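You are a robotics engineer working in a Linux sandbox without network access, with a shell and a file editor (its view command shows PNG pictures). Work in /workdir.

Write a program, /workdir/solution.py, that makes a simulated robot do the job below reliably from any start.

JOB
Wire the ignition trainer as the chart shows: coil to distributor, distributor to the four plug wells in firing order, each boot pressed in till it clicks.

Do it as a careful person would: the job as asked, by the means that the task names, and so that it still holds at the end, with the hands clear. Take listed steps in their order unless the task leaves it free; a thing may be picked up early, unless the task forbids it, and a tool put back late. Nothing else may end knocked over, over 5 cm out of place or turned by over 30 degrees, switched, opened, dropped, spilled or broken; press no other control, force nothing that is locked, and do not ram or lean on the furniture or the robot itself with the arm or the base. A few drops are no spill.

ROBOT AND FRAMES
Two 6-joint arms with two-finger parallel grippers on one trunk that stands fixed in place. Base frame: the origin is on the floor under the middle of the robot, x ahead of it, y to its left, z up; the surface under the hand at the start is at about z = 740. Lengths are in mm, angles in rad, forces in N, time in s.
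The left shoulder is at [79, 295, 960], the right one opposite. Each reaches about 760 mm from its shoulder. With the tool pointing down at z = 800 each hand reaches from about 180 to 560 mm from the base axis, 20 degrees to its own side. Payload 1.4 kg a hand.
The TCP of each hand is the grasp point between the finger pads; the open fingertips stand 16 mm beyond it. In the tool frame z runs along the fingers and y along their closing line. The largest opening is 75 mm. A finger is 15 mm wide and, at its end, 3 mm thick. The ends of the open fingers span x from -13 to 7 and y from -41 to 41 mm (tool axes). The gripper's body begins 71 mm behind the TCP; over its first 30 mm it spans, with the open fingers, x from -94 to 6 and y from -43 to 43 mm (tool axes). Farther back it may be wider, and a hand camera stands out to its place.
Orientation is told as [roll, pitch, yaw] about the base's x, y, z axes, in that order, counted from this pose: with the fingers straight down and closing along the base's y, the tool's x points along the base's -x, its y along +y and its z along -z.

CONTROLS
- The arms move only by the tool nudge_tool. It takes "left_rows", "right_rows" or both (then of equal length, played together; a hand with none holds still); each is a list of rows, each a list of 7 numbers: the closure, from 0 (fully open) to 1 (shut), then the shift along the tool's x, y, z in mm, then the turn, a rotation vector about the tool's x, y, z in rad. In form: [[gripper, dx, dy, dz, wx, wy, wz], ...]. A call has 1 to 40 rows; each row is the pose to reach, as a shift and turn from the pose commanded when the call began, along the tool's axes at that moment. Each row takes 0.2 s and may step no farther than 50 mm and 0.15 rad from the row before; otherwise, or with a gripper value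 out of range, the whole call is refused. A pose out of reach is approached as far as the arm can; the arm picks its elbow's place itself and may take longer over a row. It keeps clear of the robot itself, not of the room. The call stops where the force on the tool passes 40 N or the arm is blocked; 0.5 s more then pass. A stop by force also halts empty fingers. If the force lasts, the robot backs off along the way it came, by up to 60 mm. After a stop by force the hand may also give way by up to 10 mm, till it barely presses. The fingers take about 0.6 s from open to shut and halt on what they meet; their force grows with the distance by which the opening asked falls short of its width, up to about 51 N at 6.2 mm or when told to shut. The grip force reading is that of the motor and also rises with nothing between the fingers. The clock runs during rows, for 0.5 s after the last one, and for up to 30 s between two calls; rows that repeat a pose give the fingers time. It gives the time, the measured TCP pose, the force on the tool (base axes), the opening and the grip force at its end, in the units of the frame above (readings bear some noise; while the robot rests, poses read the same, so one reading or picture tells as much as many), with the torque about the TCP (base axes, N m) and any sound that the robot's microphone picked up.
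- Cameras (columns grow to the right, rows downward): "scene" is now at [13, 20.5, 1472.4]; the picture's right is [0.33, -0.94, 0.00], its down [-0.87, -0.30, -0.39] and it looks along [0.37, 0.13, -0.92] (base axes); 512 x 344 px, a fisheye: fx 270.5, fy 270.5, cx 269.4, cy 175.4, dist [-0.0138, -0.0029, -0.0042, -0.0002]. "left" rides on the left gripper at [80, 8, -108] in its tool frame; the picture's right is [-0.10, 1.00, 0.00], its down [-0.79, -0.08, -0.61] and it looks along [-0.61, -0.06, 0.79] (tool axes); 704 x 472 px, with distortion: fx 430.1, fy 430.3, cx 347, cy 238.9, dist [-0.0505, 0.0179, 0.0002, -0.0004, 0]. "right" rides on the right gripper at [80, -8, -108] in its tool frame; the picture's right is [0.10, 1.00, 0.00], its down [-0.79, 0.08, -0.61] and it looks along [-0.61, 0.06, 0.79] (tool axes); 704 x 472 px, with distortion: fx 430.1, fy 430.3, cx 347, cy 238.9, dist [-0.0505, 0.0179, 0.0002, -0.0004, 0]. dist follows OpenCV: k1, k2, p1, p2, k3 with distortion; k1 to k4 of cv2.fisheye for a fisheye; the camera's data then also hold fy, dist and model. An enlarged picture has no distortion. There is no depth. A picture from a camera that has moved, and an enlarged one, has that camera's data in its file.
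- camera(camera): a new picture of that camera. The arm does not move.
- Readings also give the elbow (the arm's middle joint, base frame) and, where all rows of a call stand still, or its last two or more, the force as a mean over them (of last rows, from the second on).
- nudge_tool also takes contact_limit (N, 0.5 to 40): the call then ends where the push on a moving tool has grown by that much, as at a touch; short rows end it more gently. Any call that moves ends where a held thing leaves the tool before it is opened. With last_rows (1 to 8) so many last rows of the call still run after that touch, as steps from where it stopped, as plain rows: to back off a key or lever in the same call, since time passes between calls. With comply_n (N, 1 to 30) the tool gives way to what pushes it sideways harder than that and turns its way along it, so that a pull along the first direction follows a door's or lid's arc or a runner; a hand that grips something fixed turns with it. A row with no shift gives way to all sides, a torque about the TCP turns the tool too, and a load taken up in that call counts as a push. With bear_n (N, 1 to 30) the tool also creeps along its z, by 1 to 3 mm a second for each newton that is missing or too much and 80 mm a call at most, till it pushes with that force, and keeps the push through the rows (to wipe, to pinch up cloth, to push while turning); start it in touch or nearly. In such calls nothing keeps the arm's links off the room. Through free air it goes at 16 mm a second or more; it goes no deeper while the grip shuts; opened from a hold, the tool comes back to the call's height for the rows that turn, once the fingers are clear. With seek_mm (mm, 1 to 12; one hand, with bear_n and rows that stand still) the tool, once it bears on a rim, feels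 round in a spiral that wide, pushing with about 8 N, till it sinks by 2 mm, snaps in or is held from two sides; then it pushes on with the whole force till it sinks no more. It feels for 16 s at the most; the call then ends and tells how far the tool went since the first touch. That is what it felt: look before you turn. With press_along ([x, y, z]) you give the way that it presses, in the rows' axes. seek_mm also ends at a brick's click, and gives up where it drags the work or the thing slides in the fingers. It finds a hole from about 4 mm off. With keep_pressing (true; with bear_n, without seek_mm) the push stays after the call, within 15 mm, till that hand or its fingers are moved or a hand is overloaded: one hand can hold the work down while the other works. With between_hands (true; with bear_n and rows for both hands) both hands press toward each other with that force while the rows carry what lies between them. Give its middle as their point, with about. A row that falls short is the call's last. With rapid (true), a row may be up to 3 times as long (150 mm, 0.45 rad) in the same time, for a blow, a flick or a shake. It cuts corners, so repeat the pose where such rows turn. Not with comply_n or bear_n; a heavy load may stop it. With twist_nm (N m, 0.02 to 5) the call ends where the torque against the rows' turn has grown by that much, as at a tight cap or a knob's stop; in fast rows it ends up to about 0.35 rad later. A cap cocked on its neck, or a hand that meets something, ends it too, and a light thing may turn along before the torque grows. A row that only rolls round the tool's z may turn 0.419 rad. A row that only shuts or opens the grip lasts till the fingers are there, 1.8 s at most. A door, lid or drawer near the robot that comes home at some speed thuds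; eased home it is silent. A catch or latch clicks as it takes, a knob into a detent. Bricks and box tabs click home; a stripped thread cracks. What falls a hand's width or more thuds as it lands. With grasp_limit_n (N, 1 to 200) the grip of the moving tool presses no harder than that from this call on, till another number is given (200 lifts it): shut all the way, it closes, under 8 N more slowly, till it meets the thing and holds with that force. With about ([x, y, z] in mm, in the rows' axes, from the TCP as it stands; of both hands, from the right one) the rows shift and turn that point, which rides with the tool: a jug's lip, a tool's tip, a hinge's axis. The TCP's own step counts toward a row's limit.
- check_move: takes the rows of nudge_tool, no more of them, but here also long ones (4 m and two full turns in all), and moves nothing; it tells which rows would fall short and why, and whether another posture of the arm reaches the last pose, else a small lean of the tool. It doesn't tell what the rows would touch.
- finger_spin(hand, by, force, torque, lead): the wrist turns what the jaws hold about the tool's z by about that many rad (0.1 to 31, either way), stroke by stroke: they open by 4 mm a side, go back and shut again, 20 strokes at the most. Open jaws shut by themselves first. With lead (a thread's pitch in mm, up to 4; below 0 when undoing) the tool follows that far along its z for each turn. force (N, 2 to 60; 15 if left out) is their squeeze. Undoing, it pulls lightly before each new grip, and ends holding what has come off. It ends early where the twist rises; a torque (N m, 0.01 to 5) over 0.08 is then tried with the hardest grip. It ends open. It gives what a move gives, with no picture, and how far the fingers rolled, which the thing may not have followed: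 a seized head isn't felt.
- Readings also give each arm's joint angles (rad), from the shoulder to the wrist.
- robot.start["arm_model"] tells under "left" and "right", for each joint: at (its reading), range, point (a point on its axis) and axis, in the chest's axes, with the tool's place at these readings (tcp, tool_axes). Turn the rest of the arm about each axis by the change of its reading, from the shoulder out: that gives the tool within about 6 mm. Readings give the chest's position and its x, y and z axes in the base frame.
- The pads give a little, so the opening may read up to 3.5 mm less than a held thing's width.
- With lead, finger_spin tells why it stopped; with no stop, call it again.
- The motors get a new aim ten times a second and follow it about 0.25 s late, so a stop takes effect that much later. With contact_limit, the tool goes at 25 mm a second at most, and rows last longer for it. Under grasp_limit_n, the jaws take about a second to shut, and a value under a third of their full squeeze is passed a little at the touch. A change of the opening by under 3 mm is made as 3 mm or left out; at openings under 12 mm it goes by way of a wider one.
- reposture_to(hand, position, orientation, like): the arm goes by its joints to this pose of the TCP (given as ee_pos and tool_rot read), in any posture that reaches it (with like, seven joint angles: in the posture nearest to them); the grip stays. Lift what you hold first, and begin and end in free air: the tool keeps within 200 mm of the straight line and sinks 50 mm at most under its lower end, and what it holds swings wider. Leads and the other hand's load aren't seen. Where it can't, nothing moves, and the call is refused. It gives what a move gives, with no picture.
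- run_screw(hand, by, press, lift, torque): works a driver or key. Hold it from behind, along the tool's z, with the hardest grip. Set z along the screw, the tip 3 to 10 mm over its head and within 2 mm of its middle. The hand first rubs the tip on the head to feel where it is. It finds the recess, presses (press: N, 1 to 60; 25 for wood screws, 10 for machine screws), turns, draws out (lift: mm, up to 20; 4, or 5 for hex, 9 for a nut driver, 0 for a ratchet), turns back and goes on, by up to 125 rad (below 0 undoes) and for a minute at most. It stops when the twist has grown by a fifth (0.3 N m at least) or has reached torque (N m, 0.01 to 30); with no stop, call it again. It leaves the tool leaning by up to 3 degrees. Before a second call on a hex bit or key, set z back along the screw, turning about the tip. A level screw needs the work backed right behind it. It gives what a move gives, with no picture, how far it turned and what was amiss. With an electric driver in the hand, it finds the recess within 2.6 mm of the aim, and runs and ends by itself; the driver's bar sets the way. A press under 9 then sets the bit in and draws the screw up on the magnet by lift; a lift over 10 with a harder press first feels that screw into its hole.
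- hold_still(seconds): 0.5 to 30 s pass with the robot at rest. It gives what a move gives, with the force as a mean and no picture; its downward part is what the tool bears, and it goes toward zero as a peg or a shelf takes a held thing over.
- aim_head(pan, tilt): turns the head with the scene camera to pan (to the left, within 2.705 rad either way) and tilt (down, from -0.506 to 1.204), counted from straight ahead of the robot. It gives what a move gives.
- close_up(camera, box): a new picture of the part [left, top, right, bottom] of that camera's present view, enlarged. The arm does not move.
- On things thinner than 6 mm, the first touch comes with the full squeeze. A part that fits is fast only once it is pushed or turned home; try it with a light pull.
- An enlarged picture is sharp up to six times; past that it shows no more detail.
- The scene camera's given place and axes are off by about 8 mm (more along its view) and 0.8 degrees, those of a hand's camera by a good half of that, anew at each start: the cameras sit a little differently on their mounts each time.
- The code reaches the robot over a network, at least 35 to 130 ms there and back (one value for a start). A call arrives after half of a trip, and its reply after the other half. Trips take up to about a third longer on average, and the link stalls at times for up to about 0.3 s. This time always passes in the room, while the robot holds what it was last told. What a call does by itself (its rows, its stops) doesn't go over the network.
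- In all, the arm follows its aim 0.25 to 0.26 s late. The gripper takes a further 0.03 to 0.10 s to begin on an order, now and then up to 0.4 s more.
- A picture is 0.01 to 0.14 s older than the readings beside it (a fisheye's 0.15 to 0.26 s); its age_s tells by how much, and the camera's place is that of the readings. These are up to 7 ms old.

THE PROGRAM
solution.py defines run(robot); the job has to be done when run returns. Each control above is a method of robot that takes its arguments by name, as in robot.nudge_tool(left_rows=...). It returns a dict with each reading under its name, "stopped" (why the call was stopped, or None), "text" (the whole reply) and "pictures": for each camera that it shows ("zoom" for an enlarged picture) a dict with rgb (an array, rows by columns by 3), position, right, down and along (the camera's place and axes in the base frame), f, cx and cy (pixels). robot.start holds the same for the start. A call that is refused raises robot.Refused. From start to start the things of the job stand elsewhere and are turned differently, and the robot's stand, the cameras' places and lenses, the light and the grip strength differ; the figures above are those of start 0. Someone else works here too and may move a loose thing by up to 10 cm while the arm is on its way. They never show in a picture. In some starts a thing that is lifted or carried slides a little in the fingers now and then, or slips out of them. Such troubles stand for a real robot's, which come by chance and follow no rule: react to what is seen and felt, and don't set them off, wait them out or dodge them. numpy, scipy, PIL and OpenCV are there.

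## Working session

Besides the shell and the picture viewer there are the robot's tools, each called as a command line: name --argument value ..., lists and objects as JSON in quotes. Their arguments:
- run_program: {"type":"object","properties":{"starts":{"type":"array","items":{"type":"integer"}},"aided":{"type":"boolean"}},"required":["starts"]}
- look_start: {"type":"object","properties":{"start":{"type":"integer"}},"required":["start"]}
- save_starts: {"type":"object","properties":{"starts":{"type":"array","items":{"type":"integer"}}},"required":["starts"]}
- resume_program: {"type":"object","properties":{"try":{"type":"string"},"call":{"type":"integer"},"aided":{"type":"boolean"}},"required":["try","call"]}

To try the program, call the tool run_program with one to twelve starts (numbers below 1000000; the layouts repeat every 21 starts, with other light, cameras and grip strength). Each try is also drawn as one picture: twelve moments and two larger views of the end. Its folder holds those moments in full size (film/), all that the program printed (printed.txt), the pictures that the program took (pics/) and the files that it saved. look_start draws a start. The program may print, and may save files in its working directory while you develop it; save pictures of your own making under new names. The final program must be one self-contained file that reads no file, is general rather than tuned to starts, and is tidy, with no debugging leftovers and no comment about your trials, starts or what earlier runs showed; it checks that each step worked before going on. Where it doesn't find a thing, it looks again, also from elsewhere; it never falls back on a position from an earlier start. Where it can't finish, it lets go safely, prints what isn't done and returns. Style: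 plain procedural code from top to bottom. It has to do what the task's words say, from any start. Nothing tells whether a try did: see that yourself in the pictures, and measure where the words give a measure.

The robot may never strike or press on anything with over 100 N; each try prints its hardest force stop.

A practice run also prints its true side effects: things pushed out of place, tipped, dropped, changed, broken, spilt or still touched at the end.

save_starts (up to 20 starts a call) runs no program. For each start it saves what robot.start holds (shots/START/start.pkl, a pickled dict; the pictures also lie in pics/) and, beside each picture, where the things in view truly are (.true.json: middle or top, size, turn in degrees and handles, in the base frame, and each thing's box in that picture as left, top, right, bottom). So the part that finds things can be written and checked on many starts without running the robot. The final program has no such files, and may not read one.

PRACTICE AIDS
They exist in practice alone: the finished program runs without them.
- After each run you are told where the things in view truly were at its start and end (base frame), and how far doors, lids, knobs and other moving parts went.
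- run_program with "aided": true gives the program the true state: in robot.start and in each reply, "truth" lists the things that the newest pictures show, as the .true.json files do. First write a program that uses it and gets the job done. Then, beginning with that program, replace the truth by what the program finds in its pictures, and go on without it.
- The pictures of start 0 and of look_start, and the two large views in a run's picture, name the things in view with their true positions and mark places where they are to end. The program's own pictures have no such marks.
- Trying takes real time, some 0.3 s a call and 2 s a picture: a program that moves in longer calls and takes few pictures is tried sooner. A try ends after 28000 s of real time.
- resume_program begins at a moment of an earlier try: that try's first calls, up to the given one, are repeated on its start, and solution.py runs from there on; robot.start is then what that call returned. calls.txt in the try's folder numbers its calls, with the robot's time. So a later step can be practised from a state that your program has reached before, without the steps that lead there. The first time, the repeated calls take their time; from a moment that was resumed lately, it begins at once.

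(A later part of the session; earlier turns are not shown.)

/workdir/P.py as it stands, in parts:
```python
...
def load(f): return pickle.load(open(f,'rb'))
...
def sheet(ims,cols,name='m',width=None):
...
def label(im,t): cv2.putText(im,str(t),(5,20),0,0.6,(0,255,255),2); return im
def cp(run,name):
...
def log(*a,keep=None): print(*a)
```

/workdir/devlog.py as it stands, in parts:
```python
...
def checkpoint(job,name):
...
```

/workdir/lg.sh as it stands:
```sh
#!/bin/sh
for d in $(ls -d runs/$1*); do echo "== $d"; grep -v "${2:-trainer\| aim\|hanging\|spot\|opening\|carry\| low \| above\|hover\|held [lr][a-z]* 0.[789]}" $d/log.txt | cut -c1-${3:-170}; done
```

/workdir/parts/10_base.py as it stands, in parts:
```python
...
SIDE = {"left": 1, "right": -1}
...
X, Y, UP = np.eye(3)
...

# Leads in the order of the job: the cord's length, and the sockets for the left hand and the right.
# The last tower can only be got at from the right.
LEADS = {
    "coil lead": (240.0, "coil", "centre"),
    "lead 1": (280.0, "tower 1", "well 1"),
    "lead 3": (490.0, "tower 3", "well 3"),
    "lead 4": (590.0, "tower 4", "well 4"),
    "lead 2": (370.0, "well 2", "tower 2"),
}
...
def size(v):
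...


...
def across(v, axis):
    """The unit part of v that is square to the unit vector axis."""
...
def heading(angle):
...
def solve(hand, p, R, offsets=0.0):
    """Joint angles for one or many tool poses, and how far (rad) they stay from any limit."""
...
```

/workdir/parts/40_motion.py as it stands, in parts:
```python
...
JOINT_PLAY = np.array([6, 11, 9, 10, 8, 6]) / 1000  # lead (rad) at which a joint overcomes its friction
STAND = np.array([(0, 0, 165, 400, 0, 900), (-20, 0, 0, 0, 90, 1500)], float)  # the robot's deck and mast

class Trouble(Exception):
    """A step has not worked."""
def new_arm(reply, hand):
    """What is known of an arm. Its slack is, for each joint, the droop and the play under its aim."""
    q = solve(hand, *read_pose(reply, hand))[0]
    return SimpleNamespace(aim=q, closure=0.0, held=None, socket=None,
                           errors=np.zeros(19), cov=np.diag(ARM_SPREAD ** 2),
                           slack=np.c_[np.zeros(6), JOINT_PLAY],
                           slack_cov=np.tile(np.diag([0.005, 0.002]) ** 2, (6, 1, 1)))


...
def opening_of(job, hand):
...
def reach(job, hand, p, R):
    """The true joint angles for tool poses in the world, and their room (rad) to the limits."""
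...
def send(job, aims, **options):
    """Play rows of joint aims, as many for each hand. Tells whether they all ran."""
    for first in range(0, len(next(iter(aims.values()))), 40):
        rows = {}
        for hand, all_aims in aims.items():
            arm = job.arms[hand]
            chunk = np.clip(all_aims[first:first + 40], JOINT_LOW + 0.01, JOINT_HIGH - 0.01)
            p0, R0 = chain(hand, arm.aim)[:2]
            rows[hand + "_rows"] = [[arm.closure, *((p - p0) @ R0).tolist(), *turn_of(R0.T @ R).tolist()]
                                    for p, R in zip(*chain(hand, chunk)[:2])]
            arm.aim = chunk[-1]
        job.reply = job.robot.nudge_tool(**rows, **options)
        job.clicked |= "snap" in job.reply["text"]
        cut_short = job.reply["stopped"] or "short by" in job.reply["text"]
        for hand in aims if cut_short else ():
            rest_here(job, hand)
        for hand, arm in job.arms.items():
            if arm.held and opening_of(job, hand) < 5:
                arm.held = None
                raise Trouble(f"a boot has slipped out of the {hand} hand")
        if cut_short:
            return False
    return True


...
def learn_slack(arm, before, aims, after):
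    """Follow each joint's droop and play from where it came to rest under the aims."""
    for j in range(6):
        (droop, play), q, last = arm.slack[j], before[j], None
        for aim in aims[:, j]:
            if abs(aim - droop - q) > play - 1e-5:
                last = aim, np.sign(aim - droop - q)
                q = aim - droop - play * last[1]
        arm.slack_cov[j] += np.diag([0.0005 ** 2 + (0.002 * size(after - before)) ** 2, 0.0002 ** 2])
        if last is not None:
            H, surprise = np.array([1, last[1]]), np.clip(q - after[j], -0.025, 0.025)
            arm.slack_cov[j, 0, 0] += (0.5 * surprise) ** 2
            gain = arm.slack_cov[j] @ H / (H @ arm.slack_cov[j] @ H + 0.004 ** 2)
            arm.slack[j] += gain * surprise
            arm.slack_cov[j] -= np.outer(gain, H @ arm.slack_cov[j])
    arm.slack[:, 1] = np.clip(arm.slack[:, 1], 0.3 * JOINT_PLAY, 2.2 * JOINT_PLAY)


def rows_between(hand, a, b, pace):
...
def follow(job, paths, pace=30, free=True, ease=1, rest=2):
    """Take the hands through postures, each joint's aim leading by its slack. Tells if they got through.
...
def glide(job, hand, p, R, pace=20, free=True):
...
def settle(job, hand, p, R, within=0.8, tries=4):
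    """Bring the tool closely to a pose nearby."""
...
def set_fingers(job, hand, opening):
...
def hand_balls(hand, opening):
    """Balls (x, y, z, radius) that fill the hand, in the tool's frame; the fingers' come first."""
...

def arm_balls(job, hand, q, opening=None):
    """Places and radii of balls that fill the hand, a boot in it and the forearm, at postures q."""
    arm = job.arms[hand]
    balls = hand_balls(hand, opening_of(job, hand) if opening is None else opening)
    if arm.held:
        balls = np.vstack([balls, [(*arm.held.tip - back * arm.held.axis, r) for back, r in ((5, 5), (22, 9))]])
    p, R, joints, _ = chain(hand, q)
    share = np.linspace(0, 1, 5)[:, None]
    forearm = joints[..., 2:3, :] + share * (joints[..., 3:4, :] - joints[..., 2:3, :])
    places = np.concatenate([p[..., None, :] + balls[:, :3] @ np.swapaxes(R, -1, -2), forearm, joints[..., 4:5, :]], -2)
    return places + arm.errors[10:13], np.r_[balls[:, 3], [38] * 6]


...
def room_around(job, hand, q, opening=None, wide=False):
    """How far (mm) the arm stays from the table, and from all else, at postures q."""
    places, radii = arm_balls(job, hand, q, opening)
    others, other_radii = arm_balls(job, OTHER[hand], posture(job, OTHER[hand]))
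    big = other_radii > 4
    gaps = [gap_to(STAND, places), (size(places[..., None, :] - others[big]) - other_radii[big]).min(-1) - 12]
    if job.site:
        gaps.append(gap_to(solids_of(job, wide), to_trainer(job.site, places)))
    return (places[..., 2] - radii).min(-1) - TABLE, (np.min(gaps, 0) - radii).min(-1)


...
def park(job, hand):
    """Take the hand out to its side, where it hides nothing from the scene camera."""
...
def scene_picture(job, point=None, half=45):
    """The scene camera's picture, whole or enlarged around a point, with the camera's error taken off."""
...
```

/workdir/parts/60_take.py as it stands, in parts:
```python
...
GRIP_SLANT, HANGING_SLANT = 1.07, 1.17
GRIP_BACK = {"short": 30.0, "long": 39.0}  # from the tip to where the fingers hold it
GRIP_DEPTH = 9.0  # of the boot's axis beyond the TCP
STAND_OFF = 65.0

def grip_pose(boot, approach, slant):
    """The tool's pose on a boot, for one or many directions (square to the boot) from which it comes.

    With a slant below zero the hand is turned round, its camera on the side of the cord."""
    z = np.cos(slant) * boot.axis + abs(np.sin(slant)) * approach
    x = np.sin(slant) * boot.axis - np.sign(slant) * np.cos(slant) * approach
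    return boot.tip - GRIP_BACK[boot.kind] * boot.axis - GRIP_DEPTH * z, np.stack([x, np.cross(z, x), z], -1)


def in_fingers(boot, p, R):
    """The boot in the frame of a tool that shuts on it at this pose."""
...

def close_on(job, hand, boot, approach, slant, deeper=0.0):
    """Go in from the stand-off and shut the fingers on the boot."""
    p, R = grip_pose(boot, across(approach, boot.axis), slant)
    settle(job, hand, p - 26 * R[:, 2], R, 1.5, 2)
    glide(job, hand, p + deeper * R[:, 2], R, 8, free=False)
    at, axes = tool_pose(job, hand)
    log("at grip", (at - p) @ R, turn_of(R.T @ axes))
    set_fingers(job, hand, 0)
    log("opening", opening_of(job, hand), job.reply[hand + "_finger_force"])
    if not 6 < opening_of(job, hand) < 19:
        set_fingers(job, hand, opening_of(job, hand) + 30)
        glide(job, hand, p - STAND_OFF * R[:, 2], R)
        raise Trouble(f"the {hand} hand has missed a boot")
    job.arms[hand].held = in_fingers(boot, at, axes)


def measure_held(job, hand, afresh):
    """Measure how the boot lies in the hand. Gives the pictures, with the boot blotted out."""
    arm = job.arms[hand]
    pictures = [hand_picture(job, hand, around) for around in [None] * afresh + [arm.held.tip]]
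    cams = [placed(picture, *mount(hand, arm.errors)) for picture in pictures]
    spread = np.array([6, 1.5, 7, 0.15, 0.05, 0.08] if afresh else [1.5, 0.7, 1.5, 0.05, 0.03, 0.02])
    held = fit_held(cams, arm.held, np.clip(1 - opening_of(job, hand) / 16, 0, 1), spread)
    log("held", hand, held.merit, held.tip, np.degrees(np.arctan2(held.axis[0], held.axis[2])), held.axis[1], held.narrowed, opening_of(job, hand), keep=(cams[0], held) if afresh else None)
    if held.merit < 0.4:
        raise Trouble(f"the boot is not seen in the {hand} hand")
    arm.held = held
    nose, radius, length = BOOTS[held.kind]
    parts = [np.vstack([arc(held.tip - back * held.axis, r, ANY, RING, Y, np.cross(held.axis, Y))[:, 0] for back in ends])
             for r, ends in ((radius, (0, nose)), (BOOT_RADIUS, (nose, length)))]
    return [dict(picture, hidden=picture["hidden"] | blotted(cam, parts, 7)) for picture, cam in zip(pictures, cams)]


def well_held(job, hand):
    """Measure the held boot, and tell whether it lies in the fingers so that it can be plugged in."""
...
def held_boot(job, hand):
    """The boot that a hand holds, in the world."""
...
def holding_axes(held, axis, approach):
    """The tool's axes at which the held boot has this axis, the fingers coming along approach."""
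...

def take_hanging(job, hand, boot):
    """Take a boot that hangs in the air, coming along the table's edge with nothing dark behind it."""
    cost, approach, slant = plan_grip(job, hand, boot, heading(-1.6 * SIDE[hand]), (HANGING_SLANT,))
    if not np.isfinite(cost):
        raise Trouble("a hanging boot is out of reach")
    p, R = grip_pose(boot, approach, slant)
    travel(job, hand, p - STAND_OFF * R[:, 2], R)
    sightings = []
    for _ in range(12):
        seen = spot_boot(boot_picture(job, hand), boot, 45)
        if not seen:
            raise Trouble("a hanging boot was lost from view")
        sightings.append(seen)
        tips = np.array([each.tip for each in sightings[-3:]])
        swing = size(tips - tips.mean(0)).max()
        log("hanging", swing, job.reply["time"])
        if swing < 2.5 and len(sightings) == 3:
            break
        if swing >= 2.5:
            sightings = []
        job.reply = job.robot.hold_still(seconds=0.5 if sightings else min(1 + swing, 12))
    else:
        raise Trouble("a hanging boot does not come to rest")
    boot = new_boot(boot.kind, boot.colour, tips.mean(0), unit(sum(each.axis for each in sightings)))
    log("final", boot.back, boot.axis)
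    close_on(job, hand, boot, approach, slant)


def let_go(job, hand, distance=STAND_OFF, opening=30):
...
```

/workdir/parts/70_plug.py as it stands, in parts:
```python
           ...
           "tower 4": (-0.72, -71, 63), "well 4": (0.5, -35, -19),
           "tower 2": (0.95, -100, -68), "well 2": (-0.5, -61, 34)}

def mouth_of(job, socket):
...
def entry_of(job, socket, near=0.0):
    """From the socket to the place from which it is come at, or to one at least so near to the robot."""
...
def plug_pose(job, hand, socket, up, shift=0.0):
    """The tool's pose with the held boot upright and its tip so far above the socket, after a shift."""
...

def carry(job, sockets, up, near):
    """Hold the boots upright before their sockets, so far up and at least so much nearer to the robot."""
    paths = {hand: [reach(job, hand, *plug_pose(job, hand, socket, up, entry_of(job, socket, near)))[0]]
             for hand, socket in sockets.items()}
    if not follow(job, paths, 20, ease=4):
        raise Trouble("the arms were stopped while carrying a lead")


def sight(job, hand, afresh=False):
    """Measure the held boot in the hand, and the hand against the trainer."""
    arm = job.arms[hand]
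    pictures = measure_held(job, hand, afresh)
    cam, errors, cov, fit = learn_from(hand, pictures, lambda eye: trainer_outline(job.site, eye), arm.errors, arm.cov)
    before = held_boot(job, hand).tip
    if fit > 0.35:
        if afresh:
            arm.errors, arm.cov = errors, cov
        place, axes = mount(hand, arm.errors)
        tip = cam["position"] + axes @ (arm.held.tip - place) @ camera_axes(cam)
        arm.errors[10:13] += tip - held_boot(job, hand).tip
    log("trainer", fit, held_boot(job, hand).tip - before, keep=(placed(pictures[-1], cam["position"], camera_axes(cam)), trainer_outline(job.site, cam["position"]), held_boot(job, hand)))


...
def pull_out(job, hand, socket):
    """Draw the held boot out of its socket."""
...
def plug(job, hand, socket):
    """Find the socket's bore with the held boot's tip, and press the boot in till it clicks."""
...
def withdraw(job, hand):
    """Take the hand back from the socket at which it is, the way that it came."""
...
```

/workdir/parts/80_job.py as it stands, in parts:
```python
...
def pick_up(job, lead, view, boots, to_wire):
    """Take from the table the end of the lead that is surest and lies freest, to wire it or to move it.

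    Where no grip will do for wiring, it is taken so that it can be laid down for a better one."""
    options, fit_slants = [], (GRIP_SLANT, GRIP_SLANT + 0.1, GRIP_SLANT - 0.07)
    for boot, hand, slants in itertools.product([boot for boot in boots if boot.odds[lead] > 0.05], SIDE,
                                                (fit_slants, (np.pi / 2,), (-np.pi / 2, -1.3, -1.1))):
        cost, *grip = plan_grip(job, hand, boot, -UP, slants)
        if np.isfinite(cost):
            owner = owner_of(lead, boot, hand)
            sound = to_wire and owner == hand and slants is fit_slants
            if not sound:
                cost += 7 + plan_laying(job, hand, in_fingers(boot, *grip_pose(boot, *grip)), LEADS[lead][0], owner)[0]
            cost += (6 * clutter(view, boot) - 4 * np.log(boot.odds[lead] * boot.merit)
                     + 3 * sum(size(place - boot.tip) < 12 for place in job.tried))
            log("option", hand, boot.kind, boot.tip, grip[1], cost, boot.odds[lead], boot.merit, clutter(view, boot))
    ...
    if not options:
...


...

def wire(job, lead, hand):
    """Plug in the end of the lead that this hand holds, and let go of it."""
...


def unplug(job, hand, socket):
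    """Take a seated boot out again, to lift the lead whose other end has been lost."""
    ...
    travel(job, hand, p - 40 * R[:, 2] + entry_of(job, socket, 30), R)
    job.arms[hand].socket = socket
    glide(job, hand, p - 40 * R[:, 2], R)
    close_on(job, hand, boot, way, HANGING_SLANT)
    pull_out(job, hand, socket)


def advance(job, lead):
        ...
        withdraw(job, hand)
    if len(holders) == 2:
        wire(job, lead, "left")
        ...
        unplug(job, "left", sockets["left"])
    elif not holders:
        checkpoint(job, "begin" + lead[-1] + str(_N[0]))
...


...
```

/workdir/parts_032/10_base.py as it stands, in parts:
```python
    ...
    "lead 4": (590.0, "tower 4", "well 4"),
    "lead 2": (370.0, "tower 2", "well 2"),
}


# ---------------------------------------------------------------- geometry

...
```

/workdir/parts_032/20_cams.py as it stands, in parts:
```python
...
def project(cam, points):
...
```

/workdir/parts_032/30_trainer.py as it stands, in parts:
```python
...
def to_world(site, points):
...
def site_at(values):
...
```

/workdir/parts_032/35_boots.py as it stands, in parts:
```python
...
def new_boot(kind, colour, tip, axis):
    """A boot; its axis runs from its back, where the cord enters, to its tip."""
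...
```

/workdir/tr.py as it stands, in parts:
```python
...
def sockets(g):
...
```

```bash
cd /workdir && ./lg.sh 034 "trainer\|hanging\|spot\|opening\|carry\|held [lr][a-z]* 0.[789]\|final\|option\| low \|File\|\^\|~" 130 | head -70; python - <<'EOT'
from P import *
job=cp('033','begin2390'); ims=[]
import re
L=open('runs/034_start0/log.txt').read(); ks=re.findall(r'^ *\d+ \[k(\d+)\]',L,re.M); print(ks)
for run,k in [('032',35),('032',48),('032',59),('033',9),('033',22),('034',ks[0]),('034',ks[1]),('034',ks[2])]:
    c=load(glob.glob(f'runs/{run}*/k{k}.pkl')[0]); a=project(c,mouth_of(job,'well 3')+20*UP).astype(int)
    im=np.pad(c['rgb'],((60,60),(60,60),(0,0)))[a[1]+10:a[1]+100,a[0]+25:a[0]+95,::-1]; im=cv2.resize(im,None,fx=2.5,fy=2.5,interpolation=cv2.INTER_CUBIC)
    ims.append(label(im,f'{run} {k}'))
sheet(ims,8)
EOT
```

```text
== runs/034_start0
 390 STEP lead 2 [] 678.8 
 390 CHECKPOINT begin2390 
 395 survey ['l1.0:21.0', 's0.9:21.0'] [k0]
 398 lying left 0.92 [-1.42  1.57 -1.2 ] [-0.01  1.   -0.  ] [-0.  1.  0.] [k1]
 401 at grip [-1.48  2.03  0.21] [-0.  0. -0.] 
 403 STEP lead 2 ['left'] 698.6 
 403 lay 313.72 -75.0 [ 0. -1.  0.] [-0.  0. -1.] 
 403 hoist 0.41 [ 319.56  125.   1123.64] [ 0.07 -1.    0.  ] [ 0.85  0.28 -0.45] 0.32 
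 409 STEP lead 2 [] 724.0 
 409 CHECKPOINT begin2409 
 415 survey ['l0.9:21.0', 's0.8:21.0'] [k2]
 418 lying right 0.96 [-0.95  0.95 -0.83] [-0.03 -1.    0.03] [-0.05 -1.   -0.  ] [k3]
 421 at grip [ 1.33 -0.72 -4.22] [ 0.01 -0.   -0.  ] 
 423 STEP lead 2 ['right'] 754.7 
 424 hoist 0.46 [ 311.01 -184.32 1156.59] [ 0.07 -1.    0.  ] [ 0.84 -0.24 -0.5 ] 0.28 
 427 held right 0.66 [25.14  1.23 27.47] 62.44 0.01 0.53 10.5 [k4]
 427 grip right 14.35 -1.64 
 439 at grip [-0.67  1.79  0.3 ] [-0. -0.  0.] 
 442 grip left 8.3 -0.56 
 442 STEP lead 2 ['left', 'right'] 790.3 
 445 grip left 8.17 -0.5 
 447 grip right 9.06 0.37 
 447 CHECKPOINT front2l 
 449 [k12]
 452   well 2 above [ 0.77 -1.01 19.35] tilt [-0.21  0.21] 801.6 
 455   well 2 hover [2.08 0.13 9.35] tilt [ 0.08 -0.22] 803.6 
 461 aim [3.08 3.7  1.48 0.97 0.28] 
 463 aim [1.08 0.57] 
 465   well 2 down [-0.35 -0.12 -1.86] tilt [-0.21 -0.07] 815.8 
 466   ! nudge_tool None ['heard: snap'] 
 466   well 2 F20 [  0.09  -0.3  -18.86] tilt [-0.2  -0.29] 821.4 
 467 [k19]
 470 back True [2.19 0.22 1.  ] [0.5, -1.6, -3.7] 
 471 back True [0.89 0.3  1.4 ] [-1.3, 2.4, 2.9] 
 472 back True [ 0.97  0.01 -1.03] [0.6, -0.5, 0.3] 
 473 STEP lead 2 ['right'] 837.7 
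 476 grip right 8.34 0.67 
 476 CHECKPOINT front2r 
 478 [k21]
 481   tower 2 above [-27.93 -15.26   1.78] tilt [-6.48 -0.08] 849.0 
 484   tower 2 hover [-22.22 -15.27  -5.29] tilt [-5.91 -0.38] 851.5 
 492 aim [26.67 29.32 25.38 25.   25.27 24.99] 
 499 aim [24.59 24.7  24.66 24.61 24.56 24.19] 
 506 aim [24.08 24.24 24.04 24.27 24.16 24.3 ] 
 508   tower 2 down [-14.76  -4.65  -8.13] tilt [-4.55 -0.42] 885.8 
 517 aim [15.95 16.94 17.4  17.85 18.16 18.11] 
 524 aim [18.57 18.75 18.65 18.65 18.7  18.86] 
 531 aim [19.38 19.46 19.54 19.54 19.51 19.95] 
 533   tower 2 down [-13.25  -1.48  -6.29] tilt [-3.44  0.09] 921.8 
 542 aim [17.55 17.31 17.24 17.28 17.18 17.37] 
 549 aim [18.88 18.82 18.82 18.96 19.07 19.01] 
 556 aim [20.88 21.21 21.19 21.18 21.21 21.24] 
 558   tower 2 down [-14.62   3.54  -6.32] tilt [-3.4  0.7] 957.2 
 567 aim [20.24 20.   19.94 19.23 18.9  18.62] 
 574 aim [18.24 17.94 17.9  17.54 17.48 17.33] 
 581 aim [17.65 17.83 17.49 17.75 17.55 16.63] 
 583   tower 2 down [-4.33 12.99 -5.3 ] tilt [-2.3   2.61] 992.9 
 587   ! nudge_tool stopped in row 5 (right hand): the arm was blocked; the commanded pose is now the measured one ['stopped in ro
 593 aim [11.86 15.89 24.84 26.98 27.42 27.92] 
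 600 aim [25.61 26.81 26.91 27.28 27.74 27.33] 
 607 aim [28.02 28.51 28.55 28.24 28.55 28.55] 
 609   tower 2 down [-18.08   6.99  -1.53] tilt [-4.7   1.31] 1029.1 
    glide(job, hand, p, R, 10)
    return room > 0 and follow(job, {hand: path}, pace, free)
    done = send(job, aims)
    _N[0]+=1; r=getattr(s._r,n)(**k)
Refused: row 1 steps farther than a row can; nothing moved
['12', '19', '21']
```

View /workdir/v/m.png

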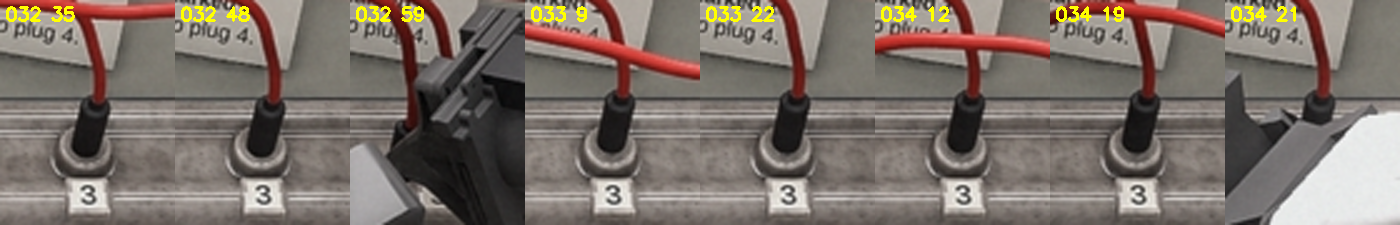

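```bash
cd /workdir && python - <<'EOT'
from P import *
job=cp('033','begin2390'); ims=[]
for run,k in [('034',19),('034',21),('034',22),('034',24)]:
    o=load(glob.glob(f'runs/{run}*/k{k}.pkl')[0]); c=o if isinstance(o,dict) else o[0]; im=c['rgb'][...,::-1].copy()
    if isinstance(o,dict): im=im[int(im.shape[0]*.25):int(im.shape[0]*.92)]
    ims.append(label(cv2.resize(im,(704,int(704*im.shape[0]/im.shape[1]))),str(k)))
c=load('runs/033_start0/k2.pkl'); a=project(c,mouth_of(job,'well 3')+20*UP).astype(int)
im=cv2.resize(c['rgb'][a[1]-50:a[1]+40,a[0]-35:a[0]+35,::-1],None,fx=2.5,fy=2.5,interpolation=cv2.INTER_CUBIC); ims[0][-225:,-175:]=label(im,'033 2')
sheet(ims,2)
EOT
```

```text
(no output)
```

View /workdir/v/m.png

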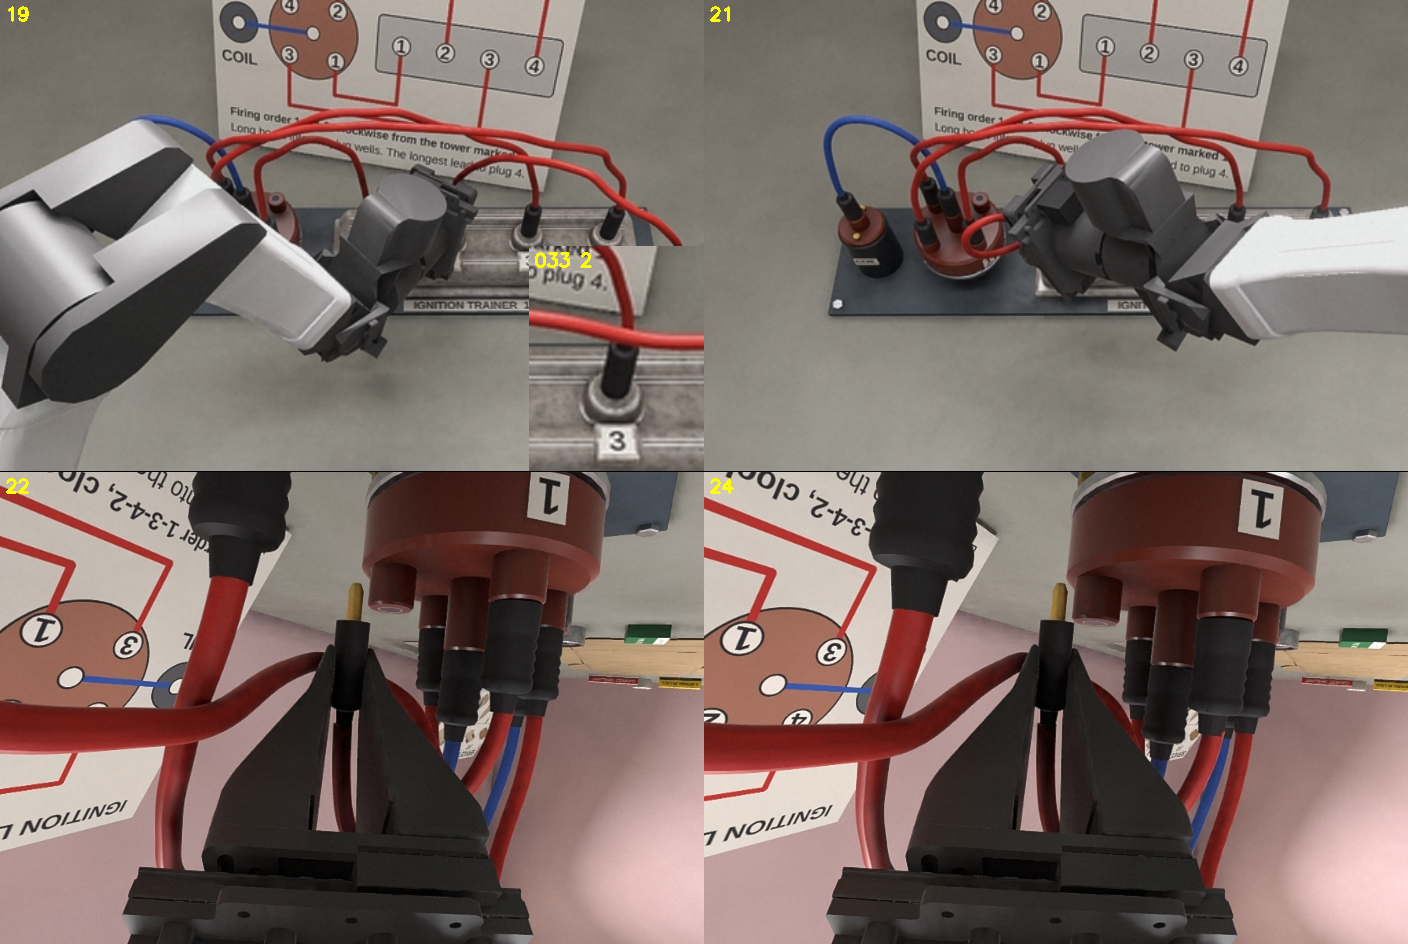

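```bash
cd /workdir
cat > s27.py <<'EOT'
from P import *
import P
S=load('sites2.pkl'); job=cp('033','begin2390')
for h in SIDE: print(job.arms[h].slack.T*1000)
for a in job.arms.values(): a.errors=a.errors*0
job.site=site_at(S[0]); P.opening_of=lambda job,hand: 5
def boot_at(tip): return new_boot('short','red',tip,-UP)
for stub in (35,45,55,70):
  for azl in (-0.8,-1.0,-1.2):
    out=[]
    for k in (0,1,7,8):
      job.site=site_at(S[k]); b=boot_at(to_world(job.site,(-140,-100,835)))
      p,R=grip_pose(b,heading(azl),1.17); p=p+(stub+13)*UP; ql,rl=solve('left',p,R); P.posture=lambda job,hand: ql
      p,R=grip_pose(b,heading(1.6),1.17); q,rr=solve('right',p,R)
      out.append((round(float(rl),2),round(float(rr),2)))
    pl,ra=arm_balls(job,'right',q,31); o,orad=arm_balls(job,'left',ql,5)
    gap=(size(pl[:,None]-o)-ra[:,None]-orad); pl2,ra2=arm_balls(job,'right',q,10); gap2=(size(pl2[:,None]-o)-ra2[:,None]-orad)
    print(stub,azl,gap.min().round(0),gap2.min().round(0),np.unravel_index(gap.argmin(),gap.shape)[0],room_around(job,'right',q,31)[1].round(0),out)
EOT
python s27.py
```

```text
[[ 0.79  0.14 -6.49  0.25  3.23  2.79]
 [ 6.94 11.37 11.05  9.95  8.77  6.39]]
[[-0.68 -3.62 -6.74  7.28  0.67 -3.18]
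 [ 6.31 11.61 10.86  8.99  9.64  7.87]]
35 -0.8 16.0 9.0 19 20.0 [(0.22, 0.76), (0.24, 0.81), (0.77, 0.42), (0.61, 0.54)]
35 -1.0 15.0 8.0 19 23.0 [(0.25, 0.76), (0.32, 0.81), (0.77, 0.42), (0.65, 0.54)]
35 -1.2 15.0 8.0 19 26.0 [(0.33, 0.76), (0.46, 0.81), (0.82, 0.42), (0.73, 0.54)]
45 -0.8 20.0 15.0 21 26.0 [(0.24, 0.76), (0.26, 0.81), (0.79, 0.42), (0.62, 0.54)]
45 -1.0 21.0 15.0 19 30.0 [(0.28, 0.76), (0.35, 0.81), (0.79, 0.42), (0.67, 0.54)]
45 -1.2 20.0 15.0 21 32.0 [(0.35, 0.76), (0.48, 0.81), (0.83, 0.42), (0.75, 0.54)]
55 -0.8 24.0 19.0 20 30.0 [(0.27, 0.76), (0.29, 0.81), (0.81, 0.42), (0.64, 0.54)]
55 -1.0 24.0 19.0 20 34.0 [(0.31, 0.76), (0.38, 0.81), (0.81, 0.42), (0.69, 0.54)]
55 -1.2 23.0 19.0 20 37.0 [(0.38, 0.76), (0.51, 0.81), (0.85, 0.42), (0.77, 0.54)]
70 -0.8 31.0 28.0 20 37.0 [(0.32, 0.76), (0.34, 0.81), (0.84, 0.42), (0.68, 0.54)]
70 -1.0 31.0 28.0 20 42.0 [(0.35, 0.76), (0.42, 0.81), (0.84, 0.42), (0.72, 0.54)]
70 -1.2 31.0 28.0 20 46.0 [(0.42, 0.76), (0.55, 0.81), (0.88, 0.42), (0.8, 0.54)]
```

```bash
cd /workdir && python - <<'EOT'
def sub(p,a,b,n=1):
    s=open(p).read(); assert a in s,(p,a); open(p,'w').write(s.replace(a,b))
sub('parts/10_base.py','''the cord's length, and the sockets for the left hand and the right.
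# The last tower can only be got at from the right.''','''the cord's length and the sockets of its left and right end.''')
sub('parts/10_base.py','(370.0, "well 2", "tower 2")','(370.0, "tower 2", "well 2")')
sub('parts/10_base.py','''"well 2"),
}
''','''"well 2"),
}
# The last tower can only be got at from the right, so the left hand passes this lead's end on.
PASSED_ON = "lead 2"
''')
m='parts/40_motion.py'
sub(m,'''closure=0.0, held=None, socket=None,''','''closure=0.0, held=None, least_opening=0.0, socket=None,''')
sub(m,'''    for first in range(0, len(next(iter(aims.values()))), 40):
''','''    lead_in = max(rows_between(hand, job.arms[hand].aim, rows[0], 44) for hand, rows in aims.items())
    aims = {hand: np.vstack([np.linspace(job.arms[hand].aim, rows[0], 2 + int(lead_in))[1:-1], rows])
            for hand, rows in aims.items()}
    for first in range(0, len(next(iter(aims.values()))), 40):
''')
sub(m,'if arm.held and opening_of(job, hand) < 5:','if arm.held and opening_of(job, hand) < arm.least_opening:')
sub(m,'''    arm.slack[:, 1] = np.clip(arm.slack[:, 1], 0.3 * JOINT_PLAY, 2.2 * JOINT_PLAY)
''','''    arm.slack = np.clip(arm.slack, np.c_[-MOST_DROOP, 0.3 * JOINT_PLAY], np.c_[MOST_DROOP, 2.2 * JOINT_PLAY])
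''')
sub(m,'''STAND = np''','''MOST_DROOP = np.array([25, 30, 30, 70, 70, 40]) / 1000
STAND = np''')
sub(m,'''def arm_balls(job, hand, q, opening=None):''','''def arm_balls(job, hand, q, opening=None, held=None):''')
sub(m,'''    arm = job.arms[hand]
    balls = hand_balls(hand, opening_of(job, hand) if opening is None else opening)
    if arm.held:
        balls = np.vstack([balls, [(*arm.held.tip - back * arm.held.axis, r) for back, r in ((5, 5), (22, 9))]])''','''    balls = hand_balls(hand, opening_of(job, hand) if opening is None else opening)
    if held:
        balls = np.vstack([balls, [(*held.tip - back * held.axis, r) for back, r in ((5, 5), (22, 9))]])''')
sub(m,'return places + arm.errors[10:13], np.r_','return places + job.arms[hand].errors[10:13], np.r_')
sub(m,'places, radii = arm_balls(job, hand, q, opening)','places, radii = arm_balls(job, hand, q, opening, job.arms[hand].held)')
t='parts/60_take.py'
sub(t,'''GRIP_BACK = {"short": 30.0, "long": 39.0}  # from the tip to where the fingers hold it
''','''GRIP_BACK = {"short": 30.0, "long": 39.0, "cord": 93.0}  # from the tip to where the fingers hold
''')
sub(t,'''def grip_pose(boot, approach, slant):
    """The tool's pose on a boot, for''','''def grip_pose(boot, approach, slant, by_cord=False):
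    """The tool's pose on a boot or its cord, for''')
sub(t,'''    return boot.tip - GRIP_BACK[boot.kind] * boot.axis - GRIP_DEPTH * z, np.stack([x, np.cross(z, x), z], -1)''','''    back, depth = (GRIP_BACK["cord"], 4.0) if by_cord else (GRIP_BACK[boot.kind], GRIP_DEPTH)
    return boot.tip - back * boot.axis - depth * z, np.stack([x, np.cross(z, x), z], -1)''')
sub(t,'''def close_on(job, hand, boot, approach, slant, deeper=0.0):
    """Go in from the stand-off and shut the fingers on the boot."""
    p, R = grip_pose(boot, across(approach, boot.axis), slant)''','''def close_on(job, hand, boot, approach, slant, deeper=0.0, by_cord=False):
    """Go in from the stand-off and shut the fingers on the boot, or on the cord behind it."""
    p, R = grip_pose(boot, across(approach, boot.axis), slant, by_cord)
    least, most = (2, 9) if by_cord else (7.5, 19)''')
sub(t,'if not 6 < opening_of(job, hand) < 19:','if not least < opening_of(job, hand) < most:')
sub(t,'job.arms[hand].held = in_fingers(boot, at, axes)','job.arms[hand].held, job.arms[hand].least_opening = in_fingers(boot, at, axes), least')
sub(t,'def take_hanging(job, hand, boot):','def take_hanging(job, hand, boot, by_cord=False):')
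sub(t,'''    close_on(job, hand, boot, approach, slant)

''','''    close_on(job, hand, boot, approach, slant + 0.1 * by_cord, by_cord=by_cord)

''')
p='parts/70_plug.py'
sub(p,'''           "tower 2": (0.95, -100, -68), "well 2": (-0.5, -61, 34)}''','''           "tower 2": (0.95, -100, -68), "well 2": (0.9, -44, -55)}''')
s=open(p).read(); a=s.index('def carry('); b=s.index('def sight(')
s=s[:a]+'''def ready_pose(job, hand, socket):
    """The tool's pose with the held boot upright in front of the trainer, ready for its socket."""
    if hand == "left" and socket == LEADS[PASSED_ON][1]:
        R = holding_axes(job.arms[hand].held, -UP, heading(-1.1))
        return to_world(job.site, (-140, -100, 835)) - R @ job.arms[hand].held.tip, R
    return plug_pose(job, hand, socket, 55, entry_of(job, socket, 110))


def carry(job, poses):
    """Take the hands, with a lead, to these poses together."""
    if not follow(job, {hand: [reach(job, hand, *pose)[0]] for hand, pose in poses.items()}, 20, ease=4):
        raise Trouble("the arms were stopped while carrying a lead")


'''+s[b:]
s=s.replace('''    job.arms[hand].socket = socket
    if not glide(job, hand, *plug_pose(job, hand, socket, 22)):
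        raise Trouble(f"the {hand} hand does not get to {socket}")
''','''    carry(job, {hand: plug_pose(job, hand, socket, 28, entry_of(job, socket))})
    job.arms[hand].socket = socket
    glide(job, hand, *plug_pose(job, hand, socket, 26))
    if settle(job, hand, *plug_pose(job, hand, socket, 22), 5, 3) > 10:
        raise Trouble(f"the {hand} hand is held back from {socket}")
''')
open(p,'w').write(s)
j='parts/80_job.py'
sub(j,'sound = to_wire and owner == hand and slants is fit_slants','sound = to_wire and owner == hand and slants is fit_slants and (lead, hand) != (PASSED_ON, "left")')
sub(j,'''    take_hanging(job, hand, boot)
    if not well_held(job, hand):''','''    take_hanging(job, hand, boot, by_cord=lead == PASSED_ON)
    if lead != PASSED_ON and not well_held(job, hand):''')
s=open(j).read(); a=s.index('def wire(job'); b=s.index('def unplug(')
s=s[:a]+'''def pass_on(job):
    """Let the right hand take the boot that the left one holds by its cord."""
    set_fingers(job, "right", 45)
    carry(job, {"left": ready_pose(job, "left", LEADS[PASSED_ON][1])})
    take_hanging(job, "right", held_boot(job, "left"))
    log(keep=scene_picture(job, mouth_of(job, "well 1") + 60 * UP, 110))
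    let_go(job, "left")
    park(job, "left")


def wire(job, sockets):
    """Bring the held ends before their sockets, plug in the first of them and let go of it."""
    poses = {hand: ready_pose(job, hand, socket) for hand, socket in sockets.items()}
    carry(job, poses)
    hand, socket = next(iter(sockets.items()))
    if not well_held(job, hand):
        carry(job, {holder: (p - 40 * X - 50 * UP, R) for holder, (p, R) in poses.items()})
        let_go(job, hand)
        raise Trouble(f"a boot has slid in the {hand} hand")
    checkpoint(job, "front" + socket.replace(" ", ""))
    plug(job, hand, socket)
    log(keep=scene_picture(job, mouth_of(job, "well 1") + 60 * UP, 110))
    let_go(job, hand, 40, 23)
    withdraw(job, hand)


'''+s[b:]
a=s.index('    if len(holders) == 2:'); b=s.index('    elif not holders:')
s=s[:a]+'''    if sockets["right"] in job.seated:
        if not holders:
            park(job, "left")
            unplug(job, "right", sockets["right"])
        elif lead == PASSED_ON and "left" in holders:
            pass_on(job)
        else:
            wire(job, {holders[0]: sockets["left"]})
    elif len(holders) == 2:
        wire(job, {hand: sockets[hand] for hand in ("right", "left")})
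'''+s[b:]
s=s.replace('''    close_on(job, hand, boot, way, HANGING_SLANT)
    pull_out(job, hand, socket)''','''    close_on(job, hand, boot, way, HANGING_SLANT)
    pull_out(job, hand, socket)
    job.sound = True''')
open(j,'w').write(s)
EOT
sed -n '/^def advance/,/^def work/p' parts/80_job.py; ./res.sh 033 begin2390
```

```text
def advance(job, lead):
    """Take the next step with this lead, by what the hands hold and what is plugged in."""
    sockets, holders = sockets_of(lead), [hand for hand in SIDE if job.arms[hand].held]
    log("STEP", lead, holders, job.reply["time"])
    for hand in SIDE:
        withdraw(job, hand)
    if sockets["right"] in job.seated:
        if not holders:
            park(job, "left")
            unplug(job, "right", sockets["right"])
        elif lead == PASSED_ON and "left" in holders:
            pass_on(job)
        else:
            wire(job, {holders[0]: sockets["left"]})
    elif len(holders) == 2:
        wire(job, {hand: sockets[hand] for hand in ("right", "left")})
    elif not holders:
        checkpoint(job, "begin" + lead[-1] + str(_N[0]))
        take_first_end(job, lead)
    elif job.sound:
        take_other_end(job, lead, holders[0])
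    else:
        put_down(job, holders[0])


def work(job):
/workdir/runs/033_start0/cp_begin2390.pkl 390
```

resume_program --try "033_start0" --call 390

```text
start 0: the program ran to its end; ended at 931 s after 177 calls; force stops 0; side effects: ig two a is still touched; ig one lead is still touched; ig two lead is still touched; picture: runs/035_start0/film.png
truly, at the start (base frame, mm): blue coil lead middle [303.0, 210.0, 745.0]; short boot middle [275.0, 355.0, 749.0], turned 11.0 degrees; short boot middle [331.0, 65.0, 749.0], turned -170.0 degrees; shortest red lead middle [343.0, -200.0, 745.0]; short boot middle [338.0, -33.0, 749.0], turned 3.0 degrees; long boot middle [350.0, -378.0, 749.0], turned -178.0 degrees; short red lead middle [272.0, 0.0, 747.0]; short boot middle [202.0, 198.0, 749.0], turned 13.0 degrees; long boot middle [298.0, -220.0, 749.0], turned -180.0 degrees; long red lead middle [251.0, -10.0, 744.0]; short boot middle [246.0, 262.0, 749.0], turned 2.0 degrees; long boot middle [255.0, -293.0, 749.0], turned -179.0 degrees; longest red lead middle [216.0, 82.0, 744.0]; short boot middle [220.0, 404.0, 749.0], turned 144.0 degrees; long boot middle [212.0, -251.0, 749.0], turned -1.0 degrees; wiring chart middle [676.0, 24.0, 873.0], turned -102.0 degrees
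truly, at the end (base frame, mm): blue coil lead middle [459.0, 230.0, 933.0]; short boot middle [445.0, 277.0, 851.0], turned -27.0 degrees; short boot middle [446.0, 173.0, 857.0], turned -128.0 degrees; shortest red lead middle [462.0, 116.0, 913.0]; short boot middle [421.0, 149.0, 843.0], turned -36.0 degrees; long boot middle [446.0, 48.0, 812.0], turned -126.0 degrees; short red lead middle [469.0, 56.0, 946.0]; short boot middle [472.0, 151.0, 857.0], turned 9.0 degrees; long boot middle [445.0, -41.0, 812.0], turned -130.0 degrees; long red lead middle [473.0, 46.0, 943.0]; short boot middle [420.0, 197.0, 843.0], turned 60.0 degrees; long boot middle [446.0, -128.0, 819.0], turned -146.0 degrees; longest red lead middle [448.0, 1.0, 963.0]; short boot middle [470.0, 198.0, 843.0], turned 88.0 degrees; long boot middle [445.0, -217.0, 812.0], turned -152.0 degrees; wiring chart middle [676.0, 24.0, 873.0], turned -102.0 degrees
EXCEPTION
```

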